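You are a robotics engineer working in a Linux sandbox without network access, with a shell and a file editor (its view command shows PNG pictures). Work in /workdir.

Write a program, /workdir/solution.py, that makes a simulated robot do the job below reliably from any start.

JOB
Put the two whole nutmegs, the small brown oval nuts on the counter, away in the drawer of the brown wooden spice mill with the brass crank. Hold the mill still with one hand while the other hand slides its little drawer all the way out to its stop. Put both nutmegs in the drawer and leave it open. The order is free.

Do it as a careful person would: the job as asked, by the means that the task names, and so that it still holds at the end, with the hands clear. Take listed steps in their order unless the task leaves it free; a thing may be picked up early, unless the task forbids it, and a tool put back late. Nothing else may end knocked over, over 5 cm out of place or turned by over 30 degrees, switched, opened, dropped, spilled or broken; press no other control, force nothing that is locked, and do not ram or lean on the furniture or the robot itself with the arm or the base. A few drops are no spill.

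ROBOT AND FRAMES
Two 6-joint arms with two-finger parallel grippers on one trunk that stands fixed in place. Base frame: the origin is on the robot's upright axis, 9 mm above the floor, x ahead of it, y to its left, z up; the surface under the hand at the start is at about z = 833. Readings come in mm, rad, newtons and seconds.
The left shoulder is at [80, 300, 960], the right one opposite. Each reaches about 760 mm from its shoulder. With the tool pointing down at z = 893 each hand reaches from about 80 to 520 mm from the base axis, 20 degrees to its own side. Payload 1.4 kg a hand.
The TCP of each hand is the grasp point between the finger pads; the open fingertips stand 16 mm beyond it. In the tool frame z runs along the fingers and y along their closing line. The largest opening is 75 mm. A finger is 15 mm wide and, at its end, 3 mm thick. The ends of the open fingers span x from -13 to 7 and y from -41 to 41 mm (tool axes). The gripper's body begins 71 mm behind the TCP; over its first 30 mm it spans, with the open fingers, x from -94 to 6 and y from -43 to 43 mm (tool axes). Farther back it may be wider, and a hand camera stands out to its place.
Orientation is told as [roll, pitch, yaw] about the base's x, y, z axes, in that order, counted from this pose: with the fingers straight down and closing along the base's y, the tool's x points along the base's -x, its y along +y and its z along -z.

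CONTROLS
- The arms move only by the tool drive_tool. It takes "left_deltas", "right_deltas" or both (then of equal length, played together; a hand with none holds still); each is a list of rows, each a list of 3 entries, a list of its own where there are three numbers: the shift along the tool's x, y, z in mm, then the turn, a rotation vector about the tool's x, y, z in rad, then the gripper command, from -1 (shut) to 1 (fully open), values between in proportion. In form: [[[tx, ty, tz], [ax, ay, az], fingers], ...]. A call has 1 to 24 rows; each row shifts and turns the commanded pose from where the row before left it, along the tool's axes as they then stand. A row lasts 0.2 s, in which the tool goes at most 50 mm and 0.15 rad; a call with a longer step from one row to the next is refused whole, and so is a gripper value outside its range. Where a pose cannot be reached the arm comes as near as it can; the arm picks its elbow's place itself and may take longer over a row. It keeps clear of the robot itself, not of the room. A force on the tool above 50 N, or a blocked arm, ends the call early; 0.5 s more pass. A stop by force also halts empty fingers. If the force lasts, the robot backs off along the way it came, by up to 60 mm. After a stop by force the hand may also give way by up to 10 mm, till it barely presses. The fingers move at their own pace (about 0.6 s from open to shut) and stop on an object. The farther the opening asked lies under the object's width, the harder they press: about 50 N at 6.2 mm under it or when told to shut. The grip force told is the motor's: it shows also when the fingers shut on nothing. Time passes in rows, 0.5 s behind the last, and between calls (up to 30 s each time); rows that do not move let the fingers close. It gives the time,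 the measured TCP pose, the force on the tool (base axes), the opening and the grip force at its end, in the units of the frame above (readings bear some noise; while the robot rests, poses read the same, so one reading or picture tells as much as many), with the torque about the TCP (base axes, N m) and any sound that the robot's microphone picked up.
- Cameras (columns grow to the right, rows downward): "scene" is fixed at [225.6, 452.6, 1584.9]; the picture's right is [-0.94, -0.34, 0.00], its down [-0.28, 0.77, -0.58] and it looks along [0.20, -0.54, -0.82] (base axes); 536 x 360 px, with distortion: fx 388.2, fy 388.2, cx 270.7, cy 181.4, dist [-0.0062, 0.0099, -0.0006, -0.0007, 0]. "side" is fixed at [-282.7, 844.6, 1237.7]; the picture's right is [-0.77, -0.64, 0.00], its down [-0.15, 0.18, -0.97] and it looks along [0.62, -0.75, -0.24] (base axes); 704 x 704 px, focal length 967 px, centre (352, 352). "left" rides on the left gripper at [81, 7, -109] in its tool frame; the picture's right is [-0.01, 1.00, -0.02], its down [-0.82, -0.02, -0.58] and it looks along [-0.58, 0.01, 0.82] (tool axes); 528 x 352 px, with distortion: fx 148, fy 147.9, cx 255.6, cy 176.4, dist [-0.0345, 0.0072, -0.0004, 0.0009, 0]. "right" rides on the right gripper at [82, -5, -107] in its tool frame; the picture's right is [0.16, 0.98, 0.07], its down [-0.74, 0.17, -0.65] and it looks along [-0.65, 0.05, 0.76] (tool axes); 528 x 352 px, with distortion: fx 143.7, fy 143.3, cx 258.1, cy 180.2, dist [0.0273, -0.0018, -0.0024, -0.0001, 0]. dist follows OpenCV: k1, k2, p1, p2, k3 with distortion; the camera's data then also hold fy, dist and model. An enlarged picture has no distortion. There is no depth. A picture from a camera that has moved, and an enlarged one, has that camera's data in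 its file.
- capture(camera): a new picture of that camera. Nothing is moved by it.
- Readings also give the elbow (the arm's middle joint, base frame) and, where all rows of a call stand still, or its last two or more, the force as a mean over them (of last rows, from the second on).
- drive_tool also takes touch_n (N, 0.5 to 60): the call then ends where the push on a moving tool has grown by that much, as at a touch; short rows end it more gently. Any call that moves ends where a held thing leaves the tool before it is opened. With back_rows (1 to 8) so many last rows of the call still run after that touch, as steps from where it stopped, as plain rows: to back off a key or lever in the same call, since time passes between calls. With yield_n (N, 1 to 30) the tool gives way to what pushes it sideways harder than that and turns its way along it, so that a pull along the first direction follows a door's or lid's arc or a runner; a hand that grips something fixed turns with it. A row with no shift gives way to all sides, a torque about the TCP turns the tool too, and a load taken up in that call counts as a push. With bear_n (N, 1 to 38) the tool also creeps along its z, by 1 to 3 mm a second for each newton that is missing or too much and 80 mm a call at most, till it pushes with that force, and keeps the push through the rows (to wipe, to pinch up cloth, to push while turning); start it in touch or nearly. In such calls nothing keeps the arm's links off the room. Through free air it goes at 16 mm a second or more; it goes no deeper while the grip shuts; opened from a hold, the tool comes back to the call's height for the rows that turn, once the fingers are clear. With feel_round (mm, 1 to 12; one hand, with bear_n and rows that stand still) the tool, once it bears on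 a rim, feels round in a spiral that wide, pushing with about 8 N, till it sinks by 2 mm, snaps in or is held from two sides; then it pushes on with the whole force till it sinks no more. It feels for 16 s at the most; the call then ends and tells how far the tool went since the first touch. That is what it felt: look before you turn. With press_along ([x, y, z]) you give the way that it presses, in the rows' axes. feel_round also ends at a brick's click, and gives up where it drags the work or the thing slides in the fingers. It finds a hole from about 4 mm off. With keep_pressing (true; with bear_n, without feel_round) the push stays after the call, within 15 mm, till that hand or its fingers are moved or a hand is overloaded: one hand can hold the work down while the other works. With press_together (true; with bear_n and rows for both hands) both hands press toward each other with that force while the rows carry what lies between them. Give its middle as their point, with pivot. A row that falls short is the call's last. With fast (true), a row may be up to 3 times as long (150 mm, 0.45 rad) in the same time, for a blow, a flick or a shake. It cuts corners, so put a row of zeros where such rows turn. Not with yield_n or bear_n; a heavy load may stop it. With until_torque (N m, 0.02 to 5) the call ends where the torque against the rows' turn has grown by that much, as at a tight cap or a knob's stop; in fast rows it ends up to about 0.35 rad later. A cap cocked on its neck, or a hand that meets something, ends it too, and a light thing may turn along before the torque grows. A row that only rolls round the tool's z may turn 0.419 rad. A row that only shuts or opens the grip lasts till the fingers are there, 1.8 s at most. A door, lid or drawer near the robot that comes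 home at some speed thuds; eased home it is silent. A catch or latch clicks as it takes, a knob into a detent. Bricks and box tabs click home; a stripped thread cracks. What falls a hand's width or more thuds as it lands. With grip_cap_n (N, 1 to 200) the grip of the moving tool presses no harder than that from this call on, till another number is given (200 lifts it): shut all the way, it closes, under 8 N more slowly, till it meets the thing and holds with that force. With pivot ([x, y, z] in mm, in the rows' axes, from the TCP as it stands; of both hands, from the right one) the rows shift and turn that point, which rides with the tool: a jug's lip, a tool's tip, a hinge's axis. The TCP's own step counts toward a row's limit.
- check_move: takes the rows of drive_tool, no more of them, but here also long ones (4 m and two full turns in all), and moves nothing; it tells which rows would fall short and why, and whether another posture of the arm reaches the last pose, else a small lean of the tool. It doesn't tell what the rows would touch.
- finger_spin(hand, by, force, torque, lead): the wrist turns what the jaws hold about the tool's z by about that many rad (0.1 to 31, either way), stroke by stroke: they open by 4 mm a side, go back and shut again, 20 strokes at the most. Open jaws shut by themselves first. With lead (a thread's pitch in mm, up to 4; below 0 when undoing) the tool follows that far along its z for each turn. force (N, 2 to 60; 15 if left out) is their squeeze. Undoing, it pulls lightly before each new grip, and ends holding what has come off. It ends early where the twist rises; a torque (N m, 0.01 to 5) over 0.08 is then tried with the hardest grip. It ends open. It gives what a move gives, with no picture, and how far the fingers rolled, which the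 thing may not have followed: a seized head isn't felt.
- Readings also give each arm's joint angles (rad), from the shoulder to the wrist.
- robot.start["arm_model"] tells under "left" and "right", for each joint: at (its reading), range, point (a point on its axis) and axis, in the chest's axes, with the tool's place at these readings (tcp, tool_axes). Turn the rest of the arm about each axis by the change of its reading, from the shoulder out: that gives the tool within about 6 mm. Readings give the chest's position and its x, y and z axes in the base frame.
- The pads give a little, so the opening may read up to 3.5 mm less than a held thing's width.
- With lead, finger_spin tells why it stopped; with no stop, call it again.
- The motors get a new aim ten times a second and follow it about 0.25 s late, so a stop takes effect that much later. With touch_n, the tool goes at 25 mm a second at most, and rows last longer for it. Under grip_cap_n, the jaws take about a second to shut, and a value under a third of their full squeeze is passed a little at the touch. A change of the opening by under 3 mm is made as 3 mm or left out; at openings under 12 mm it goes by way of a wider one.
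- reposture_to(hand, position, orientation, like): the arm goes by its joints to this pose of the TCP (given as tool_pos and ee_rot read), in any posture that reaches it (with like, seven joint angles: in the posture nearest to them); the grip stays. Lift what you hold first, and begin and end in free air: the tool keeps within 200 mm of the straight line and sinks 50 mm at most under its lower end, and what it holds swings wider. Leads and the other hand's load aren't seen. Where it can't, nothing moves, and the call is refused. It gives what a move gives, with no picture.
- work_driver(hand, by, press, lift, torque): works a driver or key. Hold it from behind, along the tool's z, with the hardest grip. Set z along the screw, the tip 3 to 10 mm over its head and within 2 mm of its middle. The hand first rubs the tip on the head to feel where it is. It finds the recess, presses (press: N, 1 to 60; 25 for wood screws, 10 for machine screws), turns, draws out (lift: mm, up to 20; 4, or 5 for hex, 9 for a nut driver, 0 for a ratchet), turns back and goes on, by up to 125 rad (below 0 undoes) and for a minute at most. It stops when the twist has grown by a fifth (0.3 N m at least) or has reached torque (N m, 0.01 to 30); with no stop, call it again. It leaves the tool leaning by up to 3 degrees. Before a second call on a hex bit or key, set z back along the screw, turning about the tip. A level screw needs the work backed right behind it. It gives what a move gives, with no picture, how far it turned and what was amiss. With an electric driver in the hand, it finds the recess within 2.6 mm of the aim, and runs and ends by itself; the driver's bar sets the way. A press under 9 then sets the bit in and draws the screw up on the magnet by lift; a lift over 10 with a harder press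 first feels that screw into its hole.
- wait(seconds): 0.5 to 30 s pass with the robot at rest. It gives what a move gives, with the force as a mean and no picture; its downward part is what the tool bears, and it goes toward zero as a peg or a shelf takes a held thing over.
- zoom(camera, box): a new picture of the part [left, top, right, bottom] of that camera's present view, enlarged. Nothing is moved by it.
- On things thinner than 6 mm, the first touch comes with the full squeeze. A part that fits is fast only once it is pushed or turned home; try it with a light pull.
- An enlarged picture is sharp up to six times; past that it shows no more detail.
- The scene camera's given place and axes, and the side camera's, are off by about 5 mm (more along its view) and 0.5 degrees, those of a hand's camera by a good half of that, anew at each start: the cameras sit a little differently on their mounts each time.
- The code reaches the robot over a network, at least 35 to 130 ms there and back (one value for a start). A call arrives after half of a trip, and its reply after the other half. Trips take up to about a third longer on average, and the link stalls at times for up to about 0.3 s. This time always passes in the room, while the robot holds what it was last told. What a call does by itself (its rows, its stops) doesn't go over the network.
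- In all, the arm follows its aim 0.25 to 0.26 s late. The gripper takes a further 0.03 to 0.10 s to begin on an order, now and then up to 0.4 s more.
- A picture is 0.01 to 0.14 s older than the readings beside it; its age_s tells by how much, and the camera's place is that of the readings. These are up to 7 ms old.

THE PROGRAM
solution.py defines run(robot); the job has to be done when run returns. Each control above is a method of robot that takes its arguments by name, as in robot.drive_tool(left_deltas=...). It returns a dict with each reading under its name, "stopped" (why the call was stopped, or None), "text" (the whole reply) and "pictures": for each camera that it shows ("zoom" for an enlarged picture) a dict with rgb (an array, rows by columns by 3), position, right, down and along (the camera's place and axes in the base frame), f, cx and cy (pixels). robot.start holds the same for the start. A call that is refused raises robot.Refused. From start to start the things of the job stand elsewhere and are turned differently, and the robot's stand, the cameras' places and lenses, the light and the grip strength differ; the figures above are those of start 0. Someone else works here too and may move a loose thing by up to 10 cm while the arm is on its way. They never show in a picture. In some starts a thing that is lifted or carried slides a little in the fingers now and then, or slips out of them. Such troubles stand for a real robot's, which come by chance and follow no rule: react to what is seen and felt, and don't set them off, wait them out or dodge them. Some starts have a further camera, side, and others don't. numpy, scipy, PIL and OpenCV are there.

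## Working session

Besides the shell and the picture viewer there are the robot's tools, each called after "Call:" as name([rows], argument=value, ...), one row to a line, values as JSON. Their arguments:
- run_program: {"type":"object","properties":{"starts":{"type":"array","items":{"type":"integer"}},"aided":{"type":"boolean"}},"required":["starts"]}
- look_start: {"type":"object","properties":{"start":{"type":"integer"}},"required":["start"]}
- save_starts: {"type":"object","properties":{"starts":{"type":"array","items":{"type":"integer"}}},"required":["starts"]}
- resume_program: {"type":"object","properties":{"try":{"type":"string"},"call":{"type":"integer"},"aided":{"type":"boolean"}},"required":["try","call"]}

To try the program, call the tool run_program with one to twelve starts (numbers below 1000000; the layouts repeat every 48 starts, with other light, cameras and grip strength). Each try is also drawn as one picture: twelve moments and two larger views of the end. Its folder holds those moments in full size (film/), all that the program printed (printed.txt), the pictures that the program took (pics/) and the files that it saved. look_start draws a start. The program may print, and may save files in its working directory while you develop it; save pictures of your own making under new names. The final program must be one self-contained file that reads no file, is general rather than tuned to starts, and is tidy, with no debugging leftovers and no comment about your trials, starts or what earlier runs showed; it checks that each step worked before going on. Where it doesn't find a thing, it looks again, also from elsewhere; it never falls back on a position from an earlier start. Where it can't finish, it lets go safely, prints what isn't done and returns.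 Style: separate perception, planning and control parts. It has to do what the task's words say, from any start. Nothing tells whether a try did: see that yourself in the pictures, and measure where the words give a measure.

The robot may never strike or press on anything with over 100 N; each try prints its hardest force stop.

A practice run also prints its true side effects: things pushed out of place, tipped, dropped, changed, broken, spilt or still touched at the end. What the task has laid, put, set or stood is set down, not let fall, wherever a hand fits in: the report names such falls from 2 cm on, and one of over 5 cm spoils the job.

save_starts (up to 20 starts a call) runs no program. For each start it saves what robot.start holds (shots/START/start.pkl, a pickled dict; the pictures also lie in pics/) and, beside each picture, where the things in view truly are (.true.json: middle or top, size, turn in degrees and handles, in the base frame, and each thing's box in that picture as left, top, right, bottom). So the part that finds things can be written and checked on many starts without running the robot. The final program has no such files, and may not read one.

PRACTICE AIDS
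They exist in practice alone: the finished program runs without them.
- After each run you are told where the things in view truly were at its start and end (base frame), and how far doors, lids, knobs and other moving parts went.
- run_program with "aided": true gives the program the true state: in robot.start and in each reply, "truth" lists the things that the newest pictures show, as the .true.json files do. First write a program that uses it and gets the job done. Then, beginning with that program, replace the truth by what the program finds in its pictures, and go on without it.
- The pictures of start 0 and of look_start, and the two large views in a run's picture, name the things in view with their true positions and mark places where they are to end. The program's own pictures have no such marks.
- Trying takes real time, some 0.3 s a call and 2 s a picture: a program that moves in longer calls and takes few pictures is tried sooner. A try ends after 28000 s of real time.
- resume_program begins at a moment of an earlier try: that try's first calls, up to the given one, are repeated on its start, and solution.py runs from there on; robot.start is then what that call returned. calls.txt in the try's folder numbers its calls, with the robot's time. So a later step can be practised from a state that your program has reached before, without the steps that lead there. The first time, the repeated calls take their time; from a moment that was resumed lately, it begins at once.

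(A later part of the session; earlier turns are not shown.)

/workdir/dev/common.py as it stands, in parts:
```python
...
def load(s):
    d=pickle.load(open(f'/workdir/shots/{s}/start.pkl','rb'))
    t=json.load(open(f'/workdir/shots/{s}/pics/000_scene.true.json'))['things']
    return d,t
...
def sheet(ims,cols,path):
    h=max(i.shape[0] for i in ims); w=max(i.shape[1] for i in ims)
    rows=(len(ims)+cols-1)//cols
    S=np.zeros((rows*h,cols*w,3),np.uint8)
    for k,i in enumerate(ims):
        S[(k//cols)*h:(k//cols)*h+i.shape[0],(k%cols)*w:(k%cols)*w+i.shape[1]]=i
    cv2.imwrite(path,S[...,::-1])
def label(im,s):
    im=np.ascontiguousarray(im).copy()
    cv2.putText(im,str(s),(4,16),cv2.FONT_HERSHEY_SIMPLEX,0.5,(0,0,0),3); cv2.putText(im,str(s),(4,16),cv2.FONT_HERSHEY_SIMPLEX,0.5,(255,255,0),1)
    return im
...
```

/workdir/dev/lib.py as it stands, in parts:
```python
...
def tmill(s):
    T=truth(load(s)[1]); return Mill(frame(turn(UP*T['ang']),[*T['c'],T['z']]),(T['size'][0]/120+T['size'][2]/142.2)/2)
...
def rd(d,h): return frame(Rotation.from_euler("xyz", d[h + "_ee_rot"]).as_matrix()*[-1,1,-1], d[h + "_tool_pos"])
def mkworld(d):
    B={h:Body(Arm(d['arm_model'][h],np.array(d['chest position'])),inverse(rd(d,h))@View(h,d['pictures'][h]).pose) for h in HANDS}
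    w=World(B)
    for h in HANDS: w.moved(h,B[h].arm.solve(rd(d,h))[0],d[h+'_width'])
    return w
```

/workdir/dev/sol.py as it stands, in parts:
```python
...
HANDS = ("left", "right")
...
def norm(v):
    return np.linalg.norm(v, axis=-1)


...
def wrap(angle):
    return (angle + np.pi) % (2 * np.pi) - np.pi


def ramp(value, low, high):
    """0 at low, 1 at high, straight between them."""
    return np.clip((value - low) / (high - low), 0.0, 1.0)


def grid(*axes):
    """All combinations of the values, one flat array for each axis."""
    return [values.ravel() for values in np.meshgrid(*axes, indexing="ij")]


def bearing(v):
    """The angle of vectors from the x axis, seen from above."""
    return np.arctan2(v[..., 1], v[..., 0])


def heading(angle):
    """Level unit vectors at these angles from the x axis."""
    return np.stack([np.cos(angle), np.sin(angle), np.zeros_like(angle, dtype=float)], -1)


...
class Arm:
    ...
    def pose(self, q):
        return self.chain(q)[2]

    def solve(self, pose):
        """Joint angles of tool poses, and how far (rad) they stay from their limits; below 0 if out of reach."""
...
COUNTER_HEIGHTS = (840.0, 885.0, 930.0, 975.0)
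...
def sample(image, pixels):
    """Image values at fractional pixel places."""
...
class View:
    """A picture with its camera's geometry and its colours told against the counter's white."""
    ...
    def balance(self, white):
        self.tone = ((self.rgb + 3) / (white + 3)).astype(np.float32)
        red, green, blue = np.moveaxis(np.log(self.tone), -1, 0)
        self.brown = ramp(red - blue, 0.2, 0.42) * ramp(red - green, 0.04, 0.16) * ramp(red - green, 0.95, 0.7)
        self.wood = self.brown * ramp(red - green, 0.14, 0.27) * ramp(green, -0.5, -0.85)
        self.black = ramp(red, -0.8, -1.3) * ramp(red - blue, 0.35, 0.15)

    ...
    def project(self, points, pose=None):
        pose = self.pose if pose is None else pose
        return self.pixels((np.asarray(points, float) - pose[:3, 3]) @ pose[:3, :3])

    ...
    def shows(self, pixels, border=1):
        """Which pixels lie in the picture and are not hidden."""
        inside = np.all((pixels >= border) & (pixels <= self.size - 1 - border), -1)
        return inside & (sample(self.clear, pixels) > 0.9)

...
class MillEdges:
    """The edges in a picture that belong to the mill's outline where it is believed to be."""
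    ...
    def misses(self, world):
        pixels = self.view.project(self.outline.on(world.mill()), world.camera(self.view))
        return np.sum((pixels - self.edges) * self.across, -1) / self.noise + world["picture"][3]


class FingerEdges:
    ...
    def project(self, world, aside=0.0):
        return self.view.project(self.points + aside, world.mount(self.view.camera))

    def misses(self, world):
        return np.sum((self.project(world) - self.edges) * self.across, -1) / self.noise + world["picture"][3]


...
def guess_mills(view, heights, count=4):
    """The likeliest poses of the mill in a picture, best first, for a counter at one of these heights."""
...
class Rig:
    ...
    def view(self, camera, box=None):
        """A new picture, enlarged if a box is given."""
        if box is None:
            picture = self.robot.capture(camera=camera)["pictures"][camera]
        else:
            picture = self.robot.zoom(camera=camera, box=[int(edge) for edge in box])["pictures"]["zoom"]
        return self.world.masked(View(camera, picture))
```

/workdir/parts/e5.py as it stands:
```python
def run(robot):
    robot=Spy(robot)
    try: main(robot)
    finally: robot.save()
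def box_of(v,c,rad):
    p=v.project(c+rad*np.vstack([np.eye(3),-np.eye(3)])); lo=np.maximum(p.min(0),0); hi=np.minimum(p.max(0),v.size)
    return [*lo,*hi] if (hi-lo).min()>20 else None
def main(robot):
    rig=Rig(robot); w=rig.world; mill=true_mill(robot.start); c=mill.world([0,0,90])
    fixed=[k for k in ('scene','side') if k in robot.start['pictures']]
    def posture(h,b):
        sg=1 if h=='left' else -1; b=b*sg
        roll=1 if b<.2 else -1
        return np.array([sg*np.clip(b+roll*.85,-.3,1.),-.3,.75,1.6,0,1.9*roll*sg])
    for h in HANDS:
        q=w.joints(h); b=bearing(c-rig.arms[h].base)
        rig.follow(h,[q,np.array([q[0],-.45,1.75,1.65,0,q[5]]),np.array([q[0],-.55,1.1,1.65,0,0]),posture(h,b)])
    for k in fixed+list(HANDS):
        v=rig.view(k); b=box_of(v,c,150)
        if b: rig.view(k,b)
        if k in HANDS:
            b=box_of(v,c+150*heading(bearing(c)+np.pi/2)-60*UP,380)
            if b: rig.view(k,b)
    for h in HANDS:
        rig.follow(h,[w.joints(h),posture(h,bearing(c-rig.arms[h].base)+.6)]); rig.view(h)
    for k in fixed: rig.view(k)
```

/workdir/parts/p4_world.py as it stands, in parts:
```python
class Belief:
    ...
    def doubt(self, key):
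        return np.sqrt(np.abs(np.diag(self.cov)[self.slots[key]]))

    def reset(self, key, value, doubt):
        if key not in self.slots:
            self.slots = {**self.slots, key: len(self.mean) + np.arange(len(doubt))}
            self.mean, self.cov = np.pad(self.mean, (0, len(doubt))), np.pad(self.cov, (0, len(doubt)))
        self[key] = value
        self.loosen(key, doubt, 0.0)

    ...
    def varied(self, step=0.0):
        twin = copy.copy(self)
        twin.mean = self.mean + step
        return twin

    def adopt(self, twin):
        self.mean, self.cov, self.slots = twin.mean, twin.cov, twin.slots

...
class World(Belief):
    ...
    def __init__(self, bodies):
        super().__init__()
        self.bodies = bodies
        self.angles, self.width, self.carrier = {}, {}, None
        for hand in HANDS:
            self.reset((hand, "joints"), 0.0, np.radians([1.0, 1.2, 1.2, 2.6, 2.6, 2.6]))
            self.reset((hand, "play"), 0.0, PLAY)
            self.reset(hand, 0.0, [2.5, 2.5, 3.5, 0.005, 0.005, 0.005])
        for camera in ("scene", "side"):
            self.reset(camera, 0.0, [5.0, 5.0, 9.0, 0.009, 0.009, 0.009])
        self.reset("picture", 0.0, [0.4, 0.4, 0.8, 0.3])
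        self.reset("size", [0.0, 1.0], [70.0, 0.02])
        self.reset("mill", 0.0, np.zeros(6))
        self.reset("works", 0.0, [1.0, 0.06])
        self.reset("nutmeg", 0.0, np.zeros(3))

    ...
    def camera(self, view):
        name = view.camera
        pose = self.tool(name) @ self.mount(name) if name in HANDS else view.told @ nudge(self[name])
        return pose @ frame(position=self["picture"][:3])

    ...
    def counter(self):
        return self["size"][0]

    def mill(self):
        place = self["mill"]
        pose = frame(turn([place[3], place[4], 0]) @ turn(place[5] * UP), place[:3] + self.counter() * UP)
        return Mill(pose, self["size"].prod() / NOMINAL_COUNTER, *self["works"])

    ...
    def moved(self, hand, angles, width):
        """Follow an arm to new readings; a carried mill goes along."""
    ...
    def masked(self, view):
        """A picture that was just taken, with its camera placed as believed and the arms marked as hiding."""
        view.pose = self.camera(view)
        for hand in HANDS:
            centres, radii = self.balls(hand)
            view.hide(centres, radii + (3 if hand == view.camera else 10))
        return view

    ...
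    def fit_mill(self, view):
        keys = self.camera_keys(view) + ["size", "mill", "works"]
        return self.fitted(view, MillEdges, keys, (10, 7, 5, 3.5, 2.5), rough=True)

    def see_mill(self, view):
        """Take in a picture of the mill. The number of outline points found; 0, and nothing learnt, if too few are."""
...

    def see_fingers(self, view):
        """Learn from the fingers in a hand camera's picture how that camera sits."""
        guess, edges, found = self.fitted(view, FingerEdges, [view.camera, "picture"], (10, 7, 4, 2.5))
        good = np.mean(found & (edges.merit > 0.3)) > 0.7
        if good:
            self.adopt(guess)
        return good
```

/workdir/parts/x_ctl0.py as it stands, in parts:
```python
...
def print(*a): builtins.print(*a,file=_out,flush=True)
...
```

View /workdir/pics/a.png

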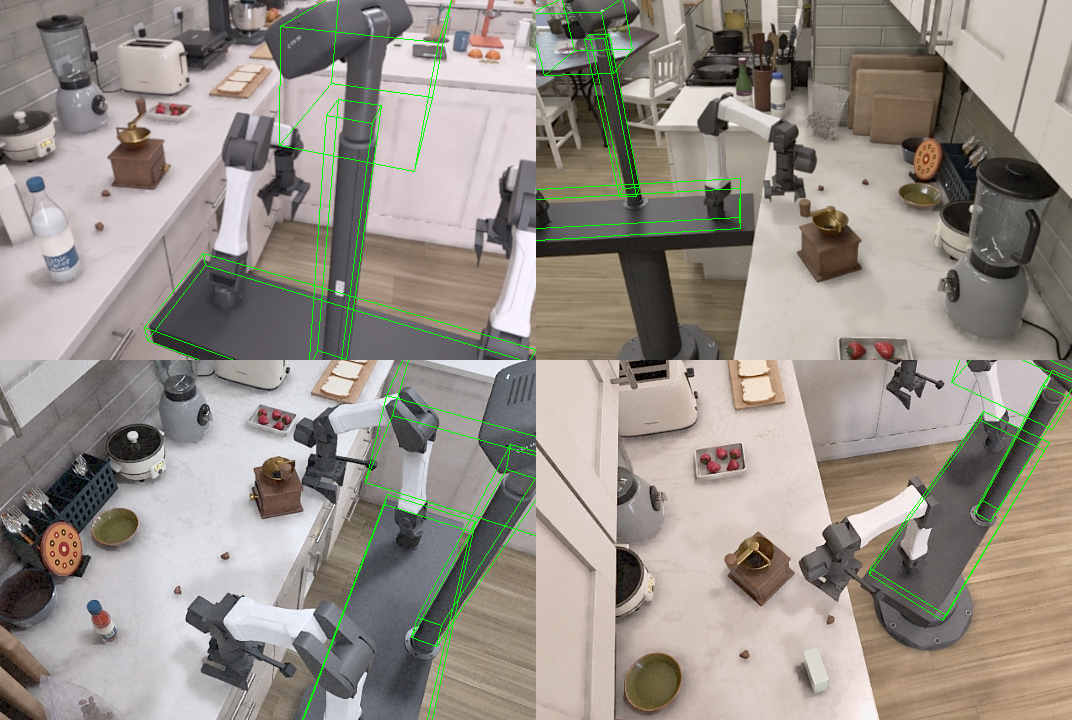

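Call:
run_program(starts=[0,16,28,29,31,39,41,51], aided=true)

```text
start 0: the program ran to its end; ended at 20 s after 20 calls; force stops 0; side effects: none; picture: runs/009_start0/film.png
truly, at the start (base frame, mm): spice mill middle [495.0, -110.0, 903.0], turned 164.0 degrees; spice mill drawer middle [501.0, -92.0, 858.0], slid to 0.0 (shut 0.0, open 64.0); nutmeg middle [544.0, 32.0, 842.0], turned -157.0 degrees; spice mill drawer top [497.0, -105.0, 849.0], turned 164.0 degrees; nutmeg middle [487.0, 114.0, 842.0], turned 153.0 degrees; bag of nuts middle [500.0, 463.0, 926.0], turned -41.0 degrees; bottle of fabric softener middle [588.0, 230.0, 948.0], turned 162.0 degrees; bottle of sesame oil middle [630.0, -258.0, 906.0], turned 63.0 degrees; spice mill crank middle [451.0, -97.0, 996.0], turned to 0.0 degrees (shut 0.0, open 360.0); wide drawer cabinet top drawer middle [560.0, 249.0, 688.0], slid to 0.0 (shut 0.0, open 479.0); open-bay cabinet drawer middle [568.0, -347.0, 688.0], slid to 0.0 (shut 0.0, open 479.0); strawberry middle [556.0, -548.0, 850.0], turned -159.0 degrees; strawberry middle [542.0, -592.0, 850.0], turned 71.0 degrees; strawberry middle [604.0, -548.0, 851.0], turned -23.0 degrees; berry dish middle [587.0, -571.0, 844.0], turned 1.0 degrees; strawberry middle [584.0, -595.0, 851.0], turned 119.0 degrees
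truly, at the end (base frame, mm): spice mill middle [495.0, -110.0, 903.0], turned 164.0 degrees; spice mill drawer middle [501.0, -92.0, 858.0], slid to 0.0 (shut 0.0, open 64.0); nutmeg middle [544.0, 32.0, 842.0], turned -157.0 degrees; nutmeg middle [487.0, 114.0, 842.0], turned 153.0 degrees; cooking spoon middle [275.0, 721.0, 989.0], turned -155.0 degrees; slotted spoon middle [225.0, 739.0, 983.0], turned 115.0 degrees; spice mill crank middle [451.0, -97.0, 996.0], turned to 0.0 degrees (shut 0.0, open 360.0); cooking spoon middle [293.0, 772.0, 989.0], turned -65.0 degrees; turner middle [241.0, 790.0, 989.0], turned 25.0 degrees; olive oil bottle middle [186.0, 626.0, 957.0], turned -89.0 degrees
truly, parts that move: spice mill drawer slides from 0 (shut) to 64 (open) mm: 0 at the start, 0 to 0 on the way, 0 at the end; spice mill crank turns from 0 (shut) to 360 (open) degrees: 0 at the start, 0 to 0 on the way, 0 at the end; wide drawer cabinet top drawer slides from 0 (shut) to 479 (open) mm: 0 at the start, 0 to 0 on the way, 0 at the end; open-bay cabinet drawer slides from 0 (shut) to 479 (open) mm: 0 at the start, 0 to 0 on the way, 0 at the end; blender speed dial turns from 0 (shut) to 120 (open) degrees: 0 at the start, 0 to 0 on the way, 0 at the end; rice cooker cook button slides from 0 (shut) to 1 (open) mm: -0 at the start, -0 to -0 on the way, -0 at the end

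start 16: the program ran to its end; ended at 19 s after 20 calls; force stops 0; side effects: none; picture: runs/009_start16/film.png
truly, at the start (base frame, mm): spice mill middle [626.0, -137.0, 1031.0], turned -138.0 degrees; spice mill drawer middle [612.0, -121.0, 981.0], slid to 0.0 (shut 0.0, open 72.0); nutmeg middle [696.0, 136.0, 962.0], turned -23.0 degrees; spice mill drawer top [622.0, -133.0, 970.0], turned -138.0 degrees; nutmeg middle [530.0, 64.0, 962.0], turned -76.0 degrees; can of garden peas middle [576.0, 201.0, 1009.0], turned -58.0 degrees; spice mill crank middle [588.0, -172.0, 1136.0], turned to 0.0 degrees (shut 0.0, open 360.0)
truly, at the end (base frame, mm): spice mill middle [626.0, -137.0, 1031.0], turned -138.0 degrees; spice mill drawer middle [612.0, -121.0, 981.0], slid to 0.0 (shut 0.0, open 72.0); nutmeg middle [696.0, 136.0, 962.0], turned -23.0 degrees; nutmeg middle [530.0, 64.0, 962.0], turned -76.0 degrees; spice mill crank middle [588.0, -172.0, 1136.0], turned to 0.0 degrees (shut 0.0, open 360.0); olive oil bottle middle [316.0, 827.0, 1091.0], turned -89.0 degrees
truly, parts that move: spice mill drawer slides from 0 (shut) to 72 (open) mm: 0 at the start, 0 to 0 on the way, 0 at the end; spice mill crank turns from 0 (shut) to 360 (open) degrees: 0 at the start, 0 to 0 on the way, 0 at the end

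start 28: the program ran to its end; ended at 19 s after 20 calls; force stops 0; side effects: none; picture: runs/009_start28/film.png
truly, at the start (base frame, mm): spice mill middle [458.0, 493.0, 1055.0], turned 101.0 degrees; spice mill drawer middle [480.0, 497.0, 1002.0], slid to 0.0 (shut 0.0, open 75.0); nutmeg middle [412.0, 704.0, 983.0], turned 37.0 degrees; nutmeg middle [263.0, 781.0, 983.0], turned -74.0 degrees; jar of turmeric middle [702.0, 464.0, 1026.0], turned 34.0 degrees; spice mill crank middle [448.0, 545.0, 1163.0], turned to 0.0 degrees (shut 0.0, open 360.0); can of sweet corn middle [210.0, 651.0, 1031.0], turned 123.0 degrees
truly, at the end (base frame, mm): spice mill middle [458.0, 493.0, 1055.0], turned 101.0 degrees; spice mill drawer middle [480.0, 497.0, 1002.0], slid to 0.0 (shut 0.0, open 75.0); nutmeg middle [412.0, 704.0, 983.0], turned 37.0 degrees; nutmeg middle [263.0, 781.0, 983.0], turned -74.0 degrees; spice mill crank middle [448.0, 545.0, 1163.0], turned to 0.0 degrees (shut 0.0, open 360.0)
truly, parts that move: spice mill drawer slides from 0 (shut) to 75 (open) mm: 0 at the start, 0 to 0 on the way, 0 at the end; spice mill crank turns from 0 (shut) to 360 (open) degrees: 0 at the start, 0 to 0 on the way, 0 at the end

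start 29: the program ran to its end; ended at 20 s after 20 calls; force stops 0; side effects: none; picture: runs/009_start29/film.png
truly, at the start (base frame, mm): spice mill middle [522.0, -154.0, 962.0], turned -144.0 degrees; spice mill drawer middle [511.0, -138.0, 915.0], slid to 0.0 (shut 0.0, open 67.0); nutmeg middle [704.0, 129.0, 897.0], turned 129.0 degrees; spice mill drawer top [519.0, -149.0, 905.0], turned -144.0 degrees; nutmeg middle [436.0, 230.0, 897.0], turned -70.0 degrees; can of green lentils middle [545.0, 174.0, 945.0], turned 74.0 degrees; slice of bread middle [427.0, -700.0, 909.0]; strawberry middle [543.0, -469.0, 906.0], turned 65.0 degrees; strawberry middle [562.0, -424.0, 906.0], turned -165.0 degrees; strawberry middle [586.0, -476.0, 907.0], turned 113.0 degrees; spice mill crank middle [483.0, -182.0, 1059.0], turned to 0.0 degrees (shut 0.0, open 360.0); berry dish middle [592.0, -451.0, 900.0], turned -5.0 degrees; bottle of fish sauce middle [613.0, 45.0, 984.0], turned 108.0 degrees; strawberry middle [612.0, -429.0, 907.0], turned -29.0 degrees; slice of bread middle [418.0, -815.0, 909.0]; bread board middle [418.0, -814.0, 895.0], turned -5.0 degrees
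truly, at the end (base frame, mm): spice mill middle [522.0, -154.0, 962.0], turned -144.0 degrees; spice mill drawer middle [511.0, -138.0, 915.0], slid to 0.0 (shut 0.0, open 67.0); nutmeg middle [704.0, 129.0, 897.0], turned 129.0 degrees; nutmeg middle [436.0, 230.0, 897.0], turned -70.0 degrees; spice mill crank middle [483.0, -182.0, 1059.0], turned to 0.0 degrees (shut 0.0, open 360.0)
truly, parts that move: spice mill drawer slides from 0 (shut) to 67 (open) mm: 0 at the start, 0 to 0 on the way, 0 at the end; spice mill crank turns from 0 (shut) to 360 (open) degrees: 0 at the start, 0 to 0 on the way, 0 at the end

start 31: the program ran to its end; ended at 18 s after 20 calls; force stops 0; side effects: none; picture: runs/009_start31/film.png
truly, at the start (base frame, mm): spice mill middle [609.0, -76.0, 949.0], turned 35.0 degrees; spice mill drawer middle [620.0, -93.0, 902.0], slid to 0.0 (shut 0.0, open 67.0); nutmeg middle [673.0, 117.0, 885.0], turned 109.0 degrees; spice mill drawer top [612.0, -81.0, 892.0], turned 35.0 degrees; nutmeg middle [605.0, 109.0, 885.0], turned 139.0 degrees; strawberry middle [511.0, -553.0, 893.0], turned 64.0 degrees; strawberry middle [531.0, -508.0, 893.0], turned -166.0 degrees; strawberry middle [553.0, -561.0, 894.0], turned 112.0 degrees; berry dish middle [560.0, -536.0, 887.0], turned -6.0 degrees; strawberry middle [580.0, -514.0, 894.0], turned -30.0 degrees; slice of bread middle [391.0, -781.0, 897.0]; bag of nuts middle [590.0, 546.0, 972.0], turned -48.0 degrees; strawberry middle [598.0, -560.0, 891.0], turned 77.0 degrees; sugar tin lid middle [732.0, 272.0, 1017.0], turned to -0.0 degrees (shut 0.0, open 100.0); sugar tin middle [731.0, 274.0, 944.0], turned 17.0 degrees; wide drawer cabinet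 top drawer middle [628.0, 317.0, 724.0], slid to 0.0 (shut 0.0, open 499.0)
truly, at the end (base frame, mm): spice mill middle [609.0, -76.0, 949.0], turned 35.0 degrees; spice mill drawer middle [620.0, -93.0, 902.0], slid to 0.0 (shut 0.0, open 67.0); nutmeg middle [673.0, 117.0, 885.0], turned 109.0 degrees; nutmeg middle [605.0, 109.0, 885.0], turned 139.0 degrees; olive oil bottle middle [284.0, 751.0, 1004.0], turned -96.0 degrees; cooking spoon middle [387.0, 839.0, 1038.0], turned -161.0 degrees
truly, parts that move: spice mill drawer slides from 0 (shut) to 67 (open) mm: 0 at the start, 0 to 0 on the way, 0 at the end; sugar tin lid turns from 0 (shut) to 100 (open) degrees: -0 at the start, -0 to -0 on the way, -0 at the end; wide drawer cabinet top drawer slides from 0 (shut) to 499 (open) mm: 0 at the start, 0 to 0 on the way, 0 at the end

start 39: the program ran to its end; ended at 20 s after 20 calls; force stops 0; side effects: none; picture: runs/009_start39/film.png
truly, at the start (base frame, mm): spice mill middle [653.0, -109.0, 1065.0], turned -106.0 degrees; spice mill drawer middle [631.0, -102.0, 1012.0], slid to 0.0 (shut 0.0, open 75.0); nutmeg middle [816.0, 228.0, 993.0], turned -62.0 degrees; spice mill drawer top [646.0, -107.0, 1002.0], turned -106.0 degrees; nutmeg middle [688.0, 188.0, 993.0], turned 168.0 degrees; box of bandages middle [684.0, 399.0, 1034.0], turned 150.0 degrees; spice mill crank middle [638.0, -160.0, 1173.0], turned to -0.0 degrees (shut 0.0, open 360.0); can of almonds middle [772.0, -294.0, 1036.0], turned -57.0 degrees
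truly, at the end (base frame, mm): spice mill middle [653.0, -109.0, 1065.0], turned -106.0 degrees; spice mill drawer middle [631.0, -102.0, 1012.0], slid to 0.0 (shut 0.0, open 75.0); nutmeg middle [816.0, 228.0, 993.0], turned -62.0 degrees; nutmeg middle [688.0, 188.0, 993.0], turned 168.0 degrees; spice mill crank middle [638.0, -160.0, 1173.0], turned to -0.0 degrees (shut 0.0, open 360.0)
truly, parts that move: spice mill drawer slides from 0 (shut) to 75 (open) mm: 0 at the start, 0 to 0 on the way, 0 at the end; spice mill crank turns from 0 (shut) to 360 (open) degrees: -0 at the start, -0 to -0 on the way, -0 at the end

start 41: the program ran to its end; ended at 18 s after 20 calls; force stops 0; side effects: none; picture: runs/009_start41/film.png
truly, at the start (base frame, mm): spice mill middle [520.0, 473.0, 1046.0], turned 38.0 degrees; spice mill drawer middle [534.0, 456.0, 994.0], slid to 0.0 (shut 0.0, open 74.0); nutmeg middle [279.0, 619.0, 975.0], turned 102.0 degrees; nutmeg middle [306.0, 658.0, 975.0], turned -121.0 degrees; baking powder tin middle [114.0, 712.0, 1031.0], turned 46.0 degrees; lid middle [114.0, 712.0, 1092.0], turned 46.0 degrees; spice mill crank middle [561.0, 506.0, 1153.0], turned to 0.0 degrees (shut 0.0, open 360.0)
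truly, at the end (base frame, mm): spice mill middle [520.0, 473.0, 1046.0], turned 38.0 degrees; spice mill drawer middle [534.0, 456.0, 994.0], slid to 0.0 (shut 0.0, open 74.0); nutmeg middle [279.0, 619.0, 975.0], turned 102.0 degrees; nutmeg middle [306.0, 658.0, 975.0], turned -121.0 degrees; spice mill crank middle [561.0, 506.0, 1153.0], turned to 0.0 degrees (shut 0.0, open 360.0)
truly, parts that move: spice mill drawer slides from 0 (shut) to 74 (open) mm: 0 at the start, 0 to 0 on the way, 0 at the end; spice mill crank turns from 0 (shut) to 360 (open) degrees: 0 at the start, 0 to 0 on the way, 0 at the end

start 51: the program ran to its end; ended at 18 s after 20 calls; force stops 0; side effects: none; picture: runs/009_start51/film.png
truly, at the start (base frame, mm): spice mill middle [384.0, 638.0, 1055.0], turned 83.0 degrees; spice mill drawer middle [406.0, 636.0, 1003.0], slid to 0.0 (shut 0.0, open 75.0); nutmeg middle [273.0, 847.0, 984.0], turned 59.0 degrees; nutmeg middle [144.0, 639.0, 984.0], turned 102.0 degrees; spice mill crank middle [391.0, 691.0, 1163.0], turned to 0.0 degrees (shut 0.0, open 360.0); open-bay cabinet drawer middle [539.0, 568.0, 806.0], slid to 0.0 (shut 0.0, open 554.0)
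truly, at the end (base frame, mm): spice mill middle [384.0, 638.0, 1055.0], turned 83.0 degrees; spice mill drawer middle [406.0, 636.0, 1003.0], slid to 0.0 (shut 0.0, open 75.0); nutmeg middle [273.0, 847.0, 984.0], turned 59.0 degrees; nutmeg middle [144.0, 639.0, 984.0], turned 102.0 degrees; spice mill crank middle [391.0, 691.0, 1163.0], turned to 0.0 degrees (shut 0.0, open 360.0)
truly, parts that move: spice mill drawer slides from 0 (shut) to 75 (open) mm: 0 at the start, 0 to 0 on the way, 0 at the end; spice mill crank turns from 0 (shut) to 360 (open) degrees: 0 at the start, 0 to 0 on the way, 0 at the end; open-bay cabinet drawer slides from 0 (shut) to 554 (open) mm: 0 at the start, 0 to 0 on the way, 0 at the end
```

```bash
cd /workdir && cut -c1-150 runs/009_start16/out.txt | head -8 && cd dev && cat > a.py <<'E'
from lib import *
ims=[]
for s in (16,28,39,51):
    L=pickle.load(open(f'../runs/009_start{s}/log.pkl','rb'))
    P=[(n,k,list(R['pictures'].values())[0]) for n,k,R in L if n in('capture','zoom') and k['camera'] in HANDS]
    P=[p for p in P if p[1]['camera']=='left'][:3]+[p for p in P if p[1]['camera']=='right'][:1]
    for n,k,p in P: ims.append(label(cv2.resize(np.rot90(p['rgb'],1 if p['right'][2]>0 else -1),(264,396),interpolation=cv2.INTER_AREA),f"{s} {k['camera']}"))
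sheet(ims,8,'../pics/a.png')
E
python3 a.py
```

```text
   #1 l n24 t6 [ 306.1  384.8 1318.5] F [ 0.2 -1.7 -7.5] w 75.0 0 
   #2 l n3 t7 [ 318.7  392.8 1337.9] F [-0.5 -0.8 -4.1] w 75.0 0 
   #3 r n24 t12 [ 265.2 -469.3 1328.1] F [-1.2 -1.  -0.7] w 75.0 0 
   #4 r n2 t13 [ 265.2 -480.5 1338.5] F [ 1.4  2.9 -0.3] w 75.0 0 
   #5 capture {'camera': 'scene'}
   #6 zoom {'camera': 'scene', 'box': [212, 95, 337, 202]}
   #7 capture {'camera': 'side'}
   #8 zoom {'camera': 'side', 'box': [86, 220, 376, 505]}
```

View /workdir/pics/a.png

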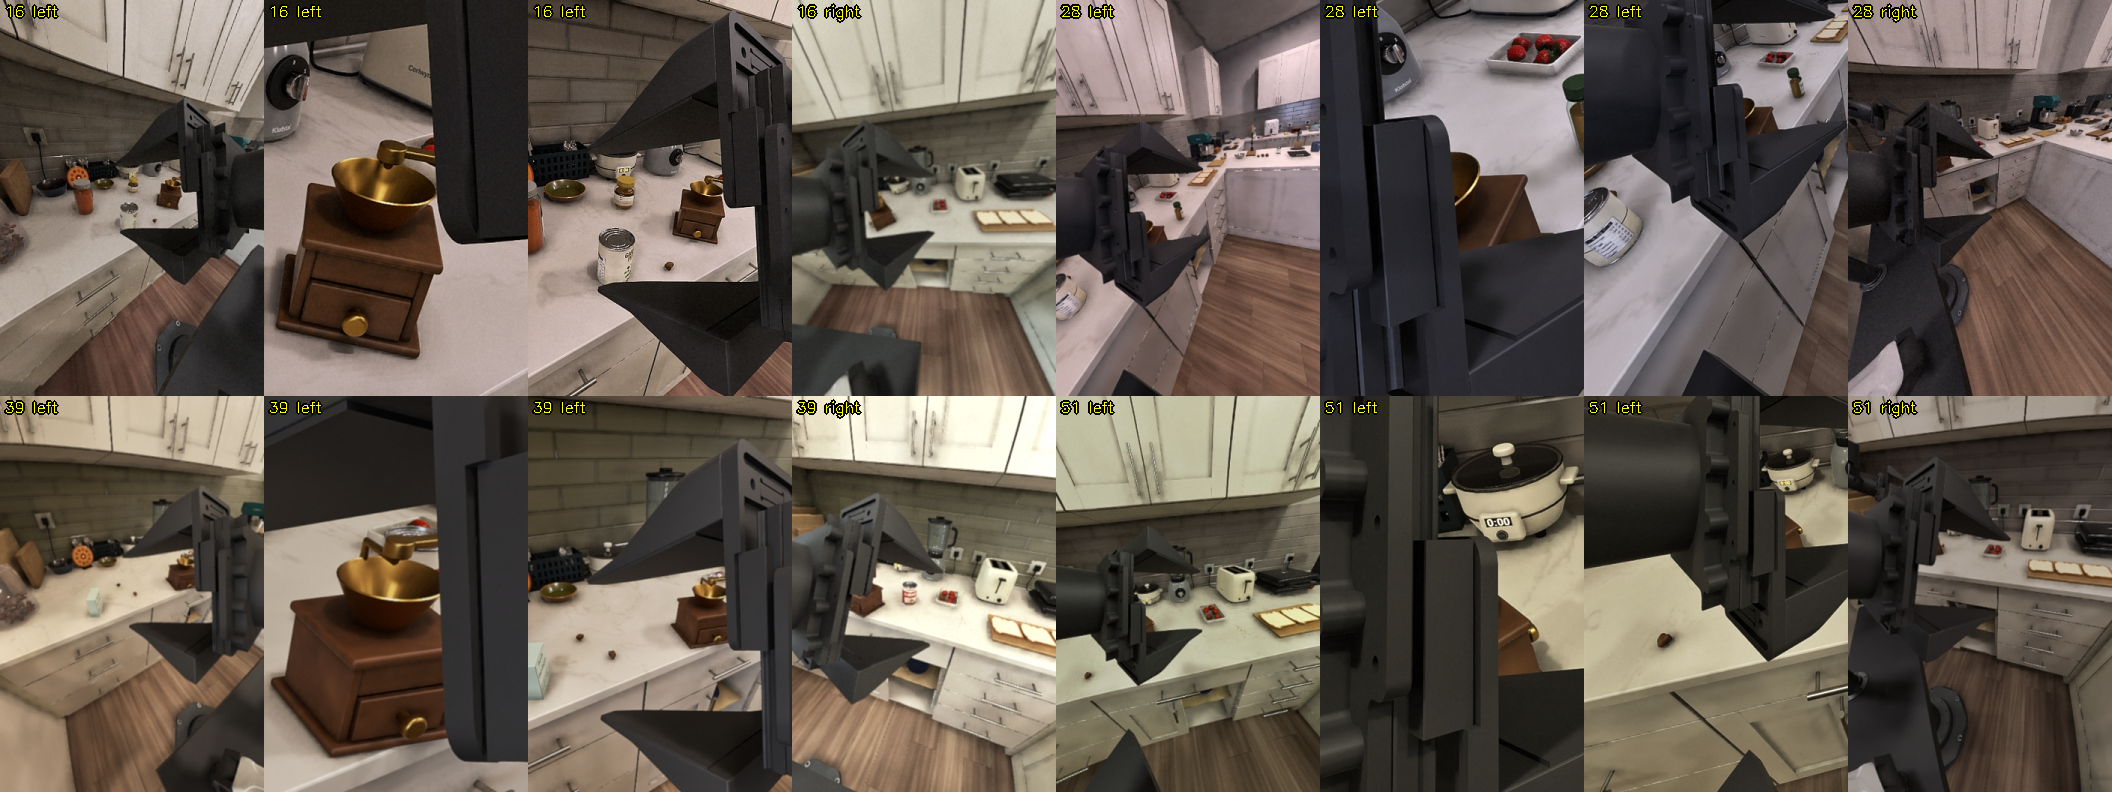

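```bash
cd /workdir && python3 - <<'E'
p=open('parts/p4_world.py').read()
p=p.replace('''    def see_fingers(self, view):''','''    def supposing(self, mill):
        """The belief if the mill stood about here."""
        twin = self.varied()
        if not self.counter():
            twin["size"] = [mill.pose[2, 3], 1.0]
        twin.reset("mill", [*mill.pose[:2, 3], 0, 0, 0, bearing(mill.pose[:3, 0])], [12, 12, 0, 0, 0, 0.15])
        return twin

    def quarter_votes(self, view):
        """How well a picture agrees with the mill as believed, and turned by one, two and three quarters."""
        votes = []
        for quarters in range(4):
            twin = self.varied()
            twin["mill"] += [0, 0, 0, 0, 0, quarters * np.pi / 2]
            edges = MillEdges(view, twin, 3.0)
            votes.append(np.sum((np.abs(edges.misses(twin)) < 1.8) * ramp(edges.merit, 0.05, 0.4) - 0.3))
        return np.array(votes)

    def see_fingers(self, view):''')
p=p.replace('''    def supposing(self, mill):
        """The belief if the mill stood about here."""''','''    def supposing(self, mill, eye):
        """The belief if the mill stood about here as seen from a place."""''')
p=p.replace('''[12, 12, 0, 0, 0, 0.15])
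        return twin''','''[12, 12, 0, 0, 0, 0.15])
        sight = mill.pose[:3, 3] - eye
        link = np.eye(len(self.mean))
        link[self.slots["mill"][:2], self.slots["size"][0]] = sight[:2] / sight[2]
        twin.cov = link @ twin.cov @ link.T
        return twin''').replace("[70.0, 0.02]","[35.0, 0.02]")
open('parts/p4_world.py','w').write(p)
E
cd dev && cat > replay.py <<'E'
from lib import *
def survey(path,verbose=True):
    L=pickle.load(open(path+'/log.pkl','rb')); d=L[0][2]; w=mkworld(d); views=[]; s=int(path.split('start')[1]); m=tmill(s%48)
    for h in HANDS: w.see_fingers(View(h,d['pictures'][h]))
    first=[w.masked(View(c,d['pictures'][c])) for c in ('scene','side') if c in d['pictures']]
    for n,k,R in L[1:]:
        if n=='drive_tool':
            for h in HANDS: w.moved(h,w.bodies[h].arm.solve(rd(R,h))[0],R[h+'_width'])
        else:
            v=w.masked(View(k['camera'],list(R['pictures'].values())[0])); v.kind=n; t=time.time()
            if not w.counter(): w.adopt(w.supposing(guess_mills(v,COUNTER_HEIGHTS)[0],v.pose[:3,3])); views.append(v); continue
            g,e,f=w.fit_mill(v); n_=w.see_mill(v); M=w.mill(); views.append(v)
            if verbose: print(s,k['camera'][:2],n[0],n_,len(f),(M.pose-m.pose)[:3,3].round(),'%.1f%%'%(100*M.scale/m.scale-100),'%.1f'%np.degrees(wrap(bearing(M.pose[:3,0])-bearing(m.pose[:3,0]))),w.quarter_votes(v).astype(int),w.doubt('size')[:1].round(),end=' | ' if n=='capture' else '\n')
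    for v in first+views:
        if v.camera not in HANDS: v.pose=w.camera(v)
    return w,first+views
if __name__=='__main__':
    for p in sorted(glob.glob('../runs/009*')):
        w,V=survey(p,'start0' in p or 'start51' in p or 'start31' in p); m=tmill(int(p.split('start')[1])%48); print('\nEND',p,(w.mill().pose-m.pose)[:3,3],w.mill().scale/m.scale)
        pickle.dump((w,V),open('/tmp/sv_%s.pkl'%p.split('start')[1],'wb'))
E
time python3 replay.py
```

```text
0 sc z 0 0 [ -63. -639.   52.] 5.1% 16.0 [0 0 0 0] [35.]
0 si c 0 268 [ -63. -639.   52.] 5.1% 16.0 [-46 -35 -30 -35] [35.] | 0 si z 0 0 [ -63. -639.   52.] 5.1% 16.0 [0 0 0 0] [35.]
0 le c 0 0 [ -63. -639.   52.] 5.1% 16.0 [0 0 0 0] [35.] | 0 le z 0 0 [ -63. -639.   52.] 5.1% 16.0 [0 0 0 0] [35.]
0 le z 0 0 [ -63. -639.   52.] 5.1% 16.0 [0 0 0 0] [35.]
0 ri c 0 170 [ -63. -639.   52.] 5.1% 16.0 [-24 -21 -31 -25] [35.] | 0 ri z 0 0 [ -63. -639.   52.] 5.1% 16.0 [0 0 0 0] [35.]
0 ri z 0 0 [ -63. -639.   52.] 5.1% 16.0 [0 0 0 0] [35.]
0 le c 0 0 [ -63. -639.   52.] 5.1% 16.0 [0 0 0 0] [35.] | 0 ri c 0 0 [ -63. -639.   52.] 5.1% 16.0 [0 0 0 0] [35.] | 0 sc c 45 61 [ -65. -657.   43.] 3.9% 16.6 [25 28 25 26] [16.] | 0 si c 0 279 [ -65. -657.   43.] 3.9% 16.6 [-59 -51 -37 -41] [16.] | 
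END ../runs/009_start0 [ -65.37 -656.71   42.91] 1.038500772733875

END ../runs/009_start16 [ 3.43 -0.58 -1.11] 0.996410772382766

END ../runs/009_start28 [-0.33 -2.29 -0.07] 0.9935944189844309

END ../runs/009_start29 [ 5.2   0.37 -2.63] 0.9997196531578668
31 sc z 252 266 [-5.  1. -9.] -1.0% 0.6 [152  85  91  81] [9.]
31 si c 248 283 [ -2.   3. -11.] -0.3% 0.3 [135  92  81  77] [8.] | 31 si z 264 283 [ -2.   4. -11.] -0.2% 0.3 [141  94  77  78] [8.]
31 le c 210 255 [-3.  4. -9.] -0.2% 0.3 [140 121 107 106] [7.] | 31 le z 252 266 [-3.  3. -6.] -0.3% 0.3 [160 105 107  96] [6.]
31 le z 239 266 [-3.  3. -5.] -0.4% 0.3 [156 114 109  98] [6.]
31 ri c 103 128 [-3.  2. -4.] -0.3% 0.3 [57 60 62 43] [6.] | 31 ri z 115 130 [-3.  0. -4.] -0.1% 0.4 [71 62 53 45] [6.]
31 ri z 113 129 [-4. -0. -4.] -0.0% 0.4 [73 68 66 53] [6.]
31 le c 0 0 [-4. -0. -4.] -0.0% 0.4 [0 0 0 0] [6.] | 31 ri c 204 252 [-5. -0. -4.] -0.1% 0.3 [124  65  83  75] [5.] | 31 sc c 266 286 [-5.  0. -4.] -0.1% 0.4 [161  90 102  94] [5.] | 31 si c 252 282 [-5.  0. -4.] -0.1% 0.4 [134  86  77  76] [5.] | 
END ../runs/009_start31 [-4.74  0.13 -3.89] 0.9994394762495779

END ../runs/009_start39 [1.6  1.32 1.17] 0.9923862109722212

END ../runs/009_start41 [-2.61  2.86 -1.48] 0.9991804081633755
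51 sc z 211 226 [2. 4. 1.] -0.1% -0.1 [122  72  59  65] [10.]
51 si c 267 282 [-0.  1.  3.] -0.3% -0.1 [170  95 107  85] [6.] | 51 si z 266 282 [-0.  1.  2.] -0.3% -0.1 [163  89 101  78] [6.]
51 le c 0 32 [-0.  1.  2.] -0.3% -0.1 [-19 -15 -17 -27] [6.] | 51 le z 39 40 [0. 1. 2.] -0.3% 0.0 [27 17 17 11] [6.]
51 le z 35 40 [0. 1. 1.] -0.3% 0.0 [24 15 15  9] [6.]
51 ri c 66 110 [-0.  1.  1.] -0.3% 0.0 [23 17 16 17] [6.] | 51 ri z 83 112 [-0.  0.  1.] -0.2% 0.1 [48 30 29 29] [6.]
51 ri z 81 110 [-0.  0.  1.] -0.2% 0.1 [46 28 27 28] [6.]
51 le c 205 220 [ 1. -1.  1.] -0.3% 0.1 [128  72  88  69] [5.] | 51 ri c 66 109 [ 1. -1.  1.] -0.3% 0.1 [25 18 18 17] [5.] | 51 sc c 221 233 [ 1. -1.  0.] -0.3% 0.1 [133  68  59  60] [5.] | 51 si c 269 282 [ 1. -1.  0.] -0.3% 0.1 [170  93 108  84] [5.] | 
END ../runs/009_start51 [ 1.32 -0.94  0.45] 0.9972843592324108
real	0m52.298s
user	1m18.188s
sys	0m1.704s
```

```bash
cd /workdir && cat > parts/p5_room.py <<'E'


def bare_counter(view, height):
    """The pixels that show bare counter: large, even, whitish patches."""
    logs = np.log(view.tone)
    light = cv2.GaussianBlur(logs.mean(-1), (0, 0), 0.7)
    tint = cv2.GaussianBlur(logs - logs.mean(-1, keepdims=True), (0, 0), 1.3)
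    change = np.hypot(*np.gradient(light)) + 2.5 * norm(np.hypot(*np.gradient(tint, axis=(0, 1))))
    whitish = (light > -1.1) & (norm(tint) < 0.13) & (view.clear > 0)
    limit = max(0.028, 3.0 * np.percentile(change[whitish], 30)) if whitish.any() else 0.0
    even = cv2.morphologyEx((whitish & (change < limit)).astype(np.uint8), cv2.MORPH_OPEN, np.ones((3, 3), np.uint8))
    count, labels = cv2.connectedComponents(even, connectivity=4)
    spots = view.project(np.stack(grid(np.arange(-300.0, 1100, 10), np.arange(-1200.0, 1200, 10), [height]), -1))
    column, row = np.round(spots[view.shows(spots)]).astype(int).T
    large = np.bincount(labels[row, column], minlength=count) > 450
    large[0] = False
    return cv2.dilate(large[labels].astype(np.uint8), np.ones((5, 5), np.uint8)).astype(bool) & whitish
E
cd dev && sed -i "s/if not w.counter(): w.adopt(w.supposing(guess_mills(v,COUNTER_HEIGHTS)\[0\],v.pose\[:3,3\]))/if not w.counter(): w.adopt(w.supposing(guess_mills(first[0] if s==0 else v,COUNTER_HEIGHTS)[0],v.pose[:3,3]))/" replay.py && cat > a.py <<'E'
from replay import *
pickle.dump(survey('../runs/009_start0',False),open('/tmp/sv_0.pkl','wb'))
ims=[]
for s in (0,31,39,51,29):
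    w,V=pickle.load(open(f'/tmp/sv_{s}.pkl','rb'))
    for v in (V[2],V[4],V[-4] if s==51 else V[6],V[8]):
        p=v.project(w.mill().pose[:3,3]+(np.arange(110,300,20)[:,None,None]*heading(np.arange(0,6.28,.1))).reshape(-1,3)); dots=sample(v.rgb,p[v.shows(p)])
        if len(dots)>60: lo,hi=np.percentile(dots.min(1),[65,92]); v.balance(np.median(dots[(dots.min(1)>=lo)&(dots.min(1)<=hi)],0))
        m=bare_counter(v,w.counter()); im=np.clip(v.tone*200,0,255); im[m]*=[.7,1,.7]; im[v.clear==0]*=[.6,.6,1]
        ims.append(cv2.resize(im.astype(np.uint8),(480,320),interpolation=cv2.INTER_AREA))
sheet(ims,4,'../pics/a.png')
E
python3 a.py
```

```text
(no output)
```

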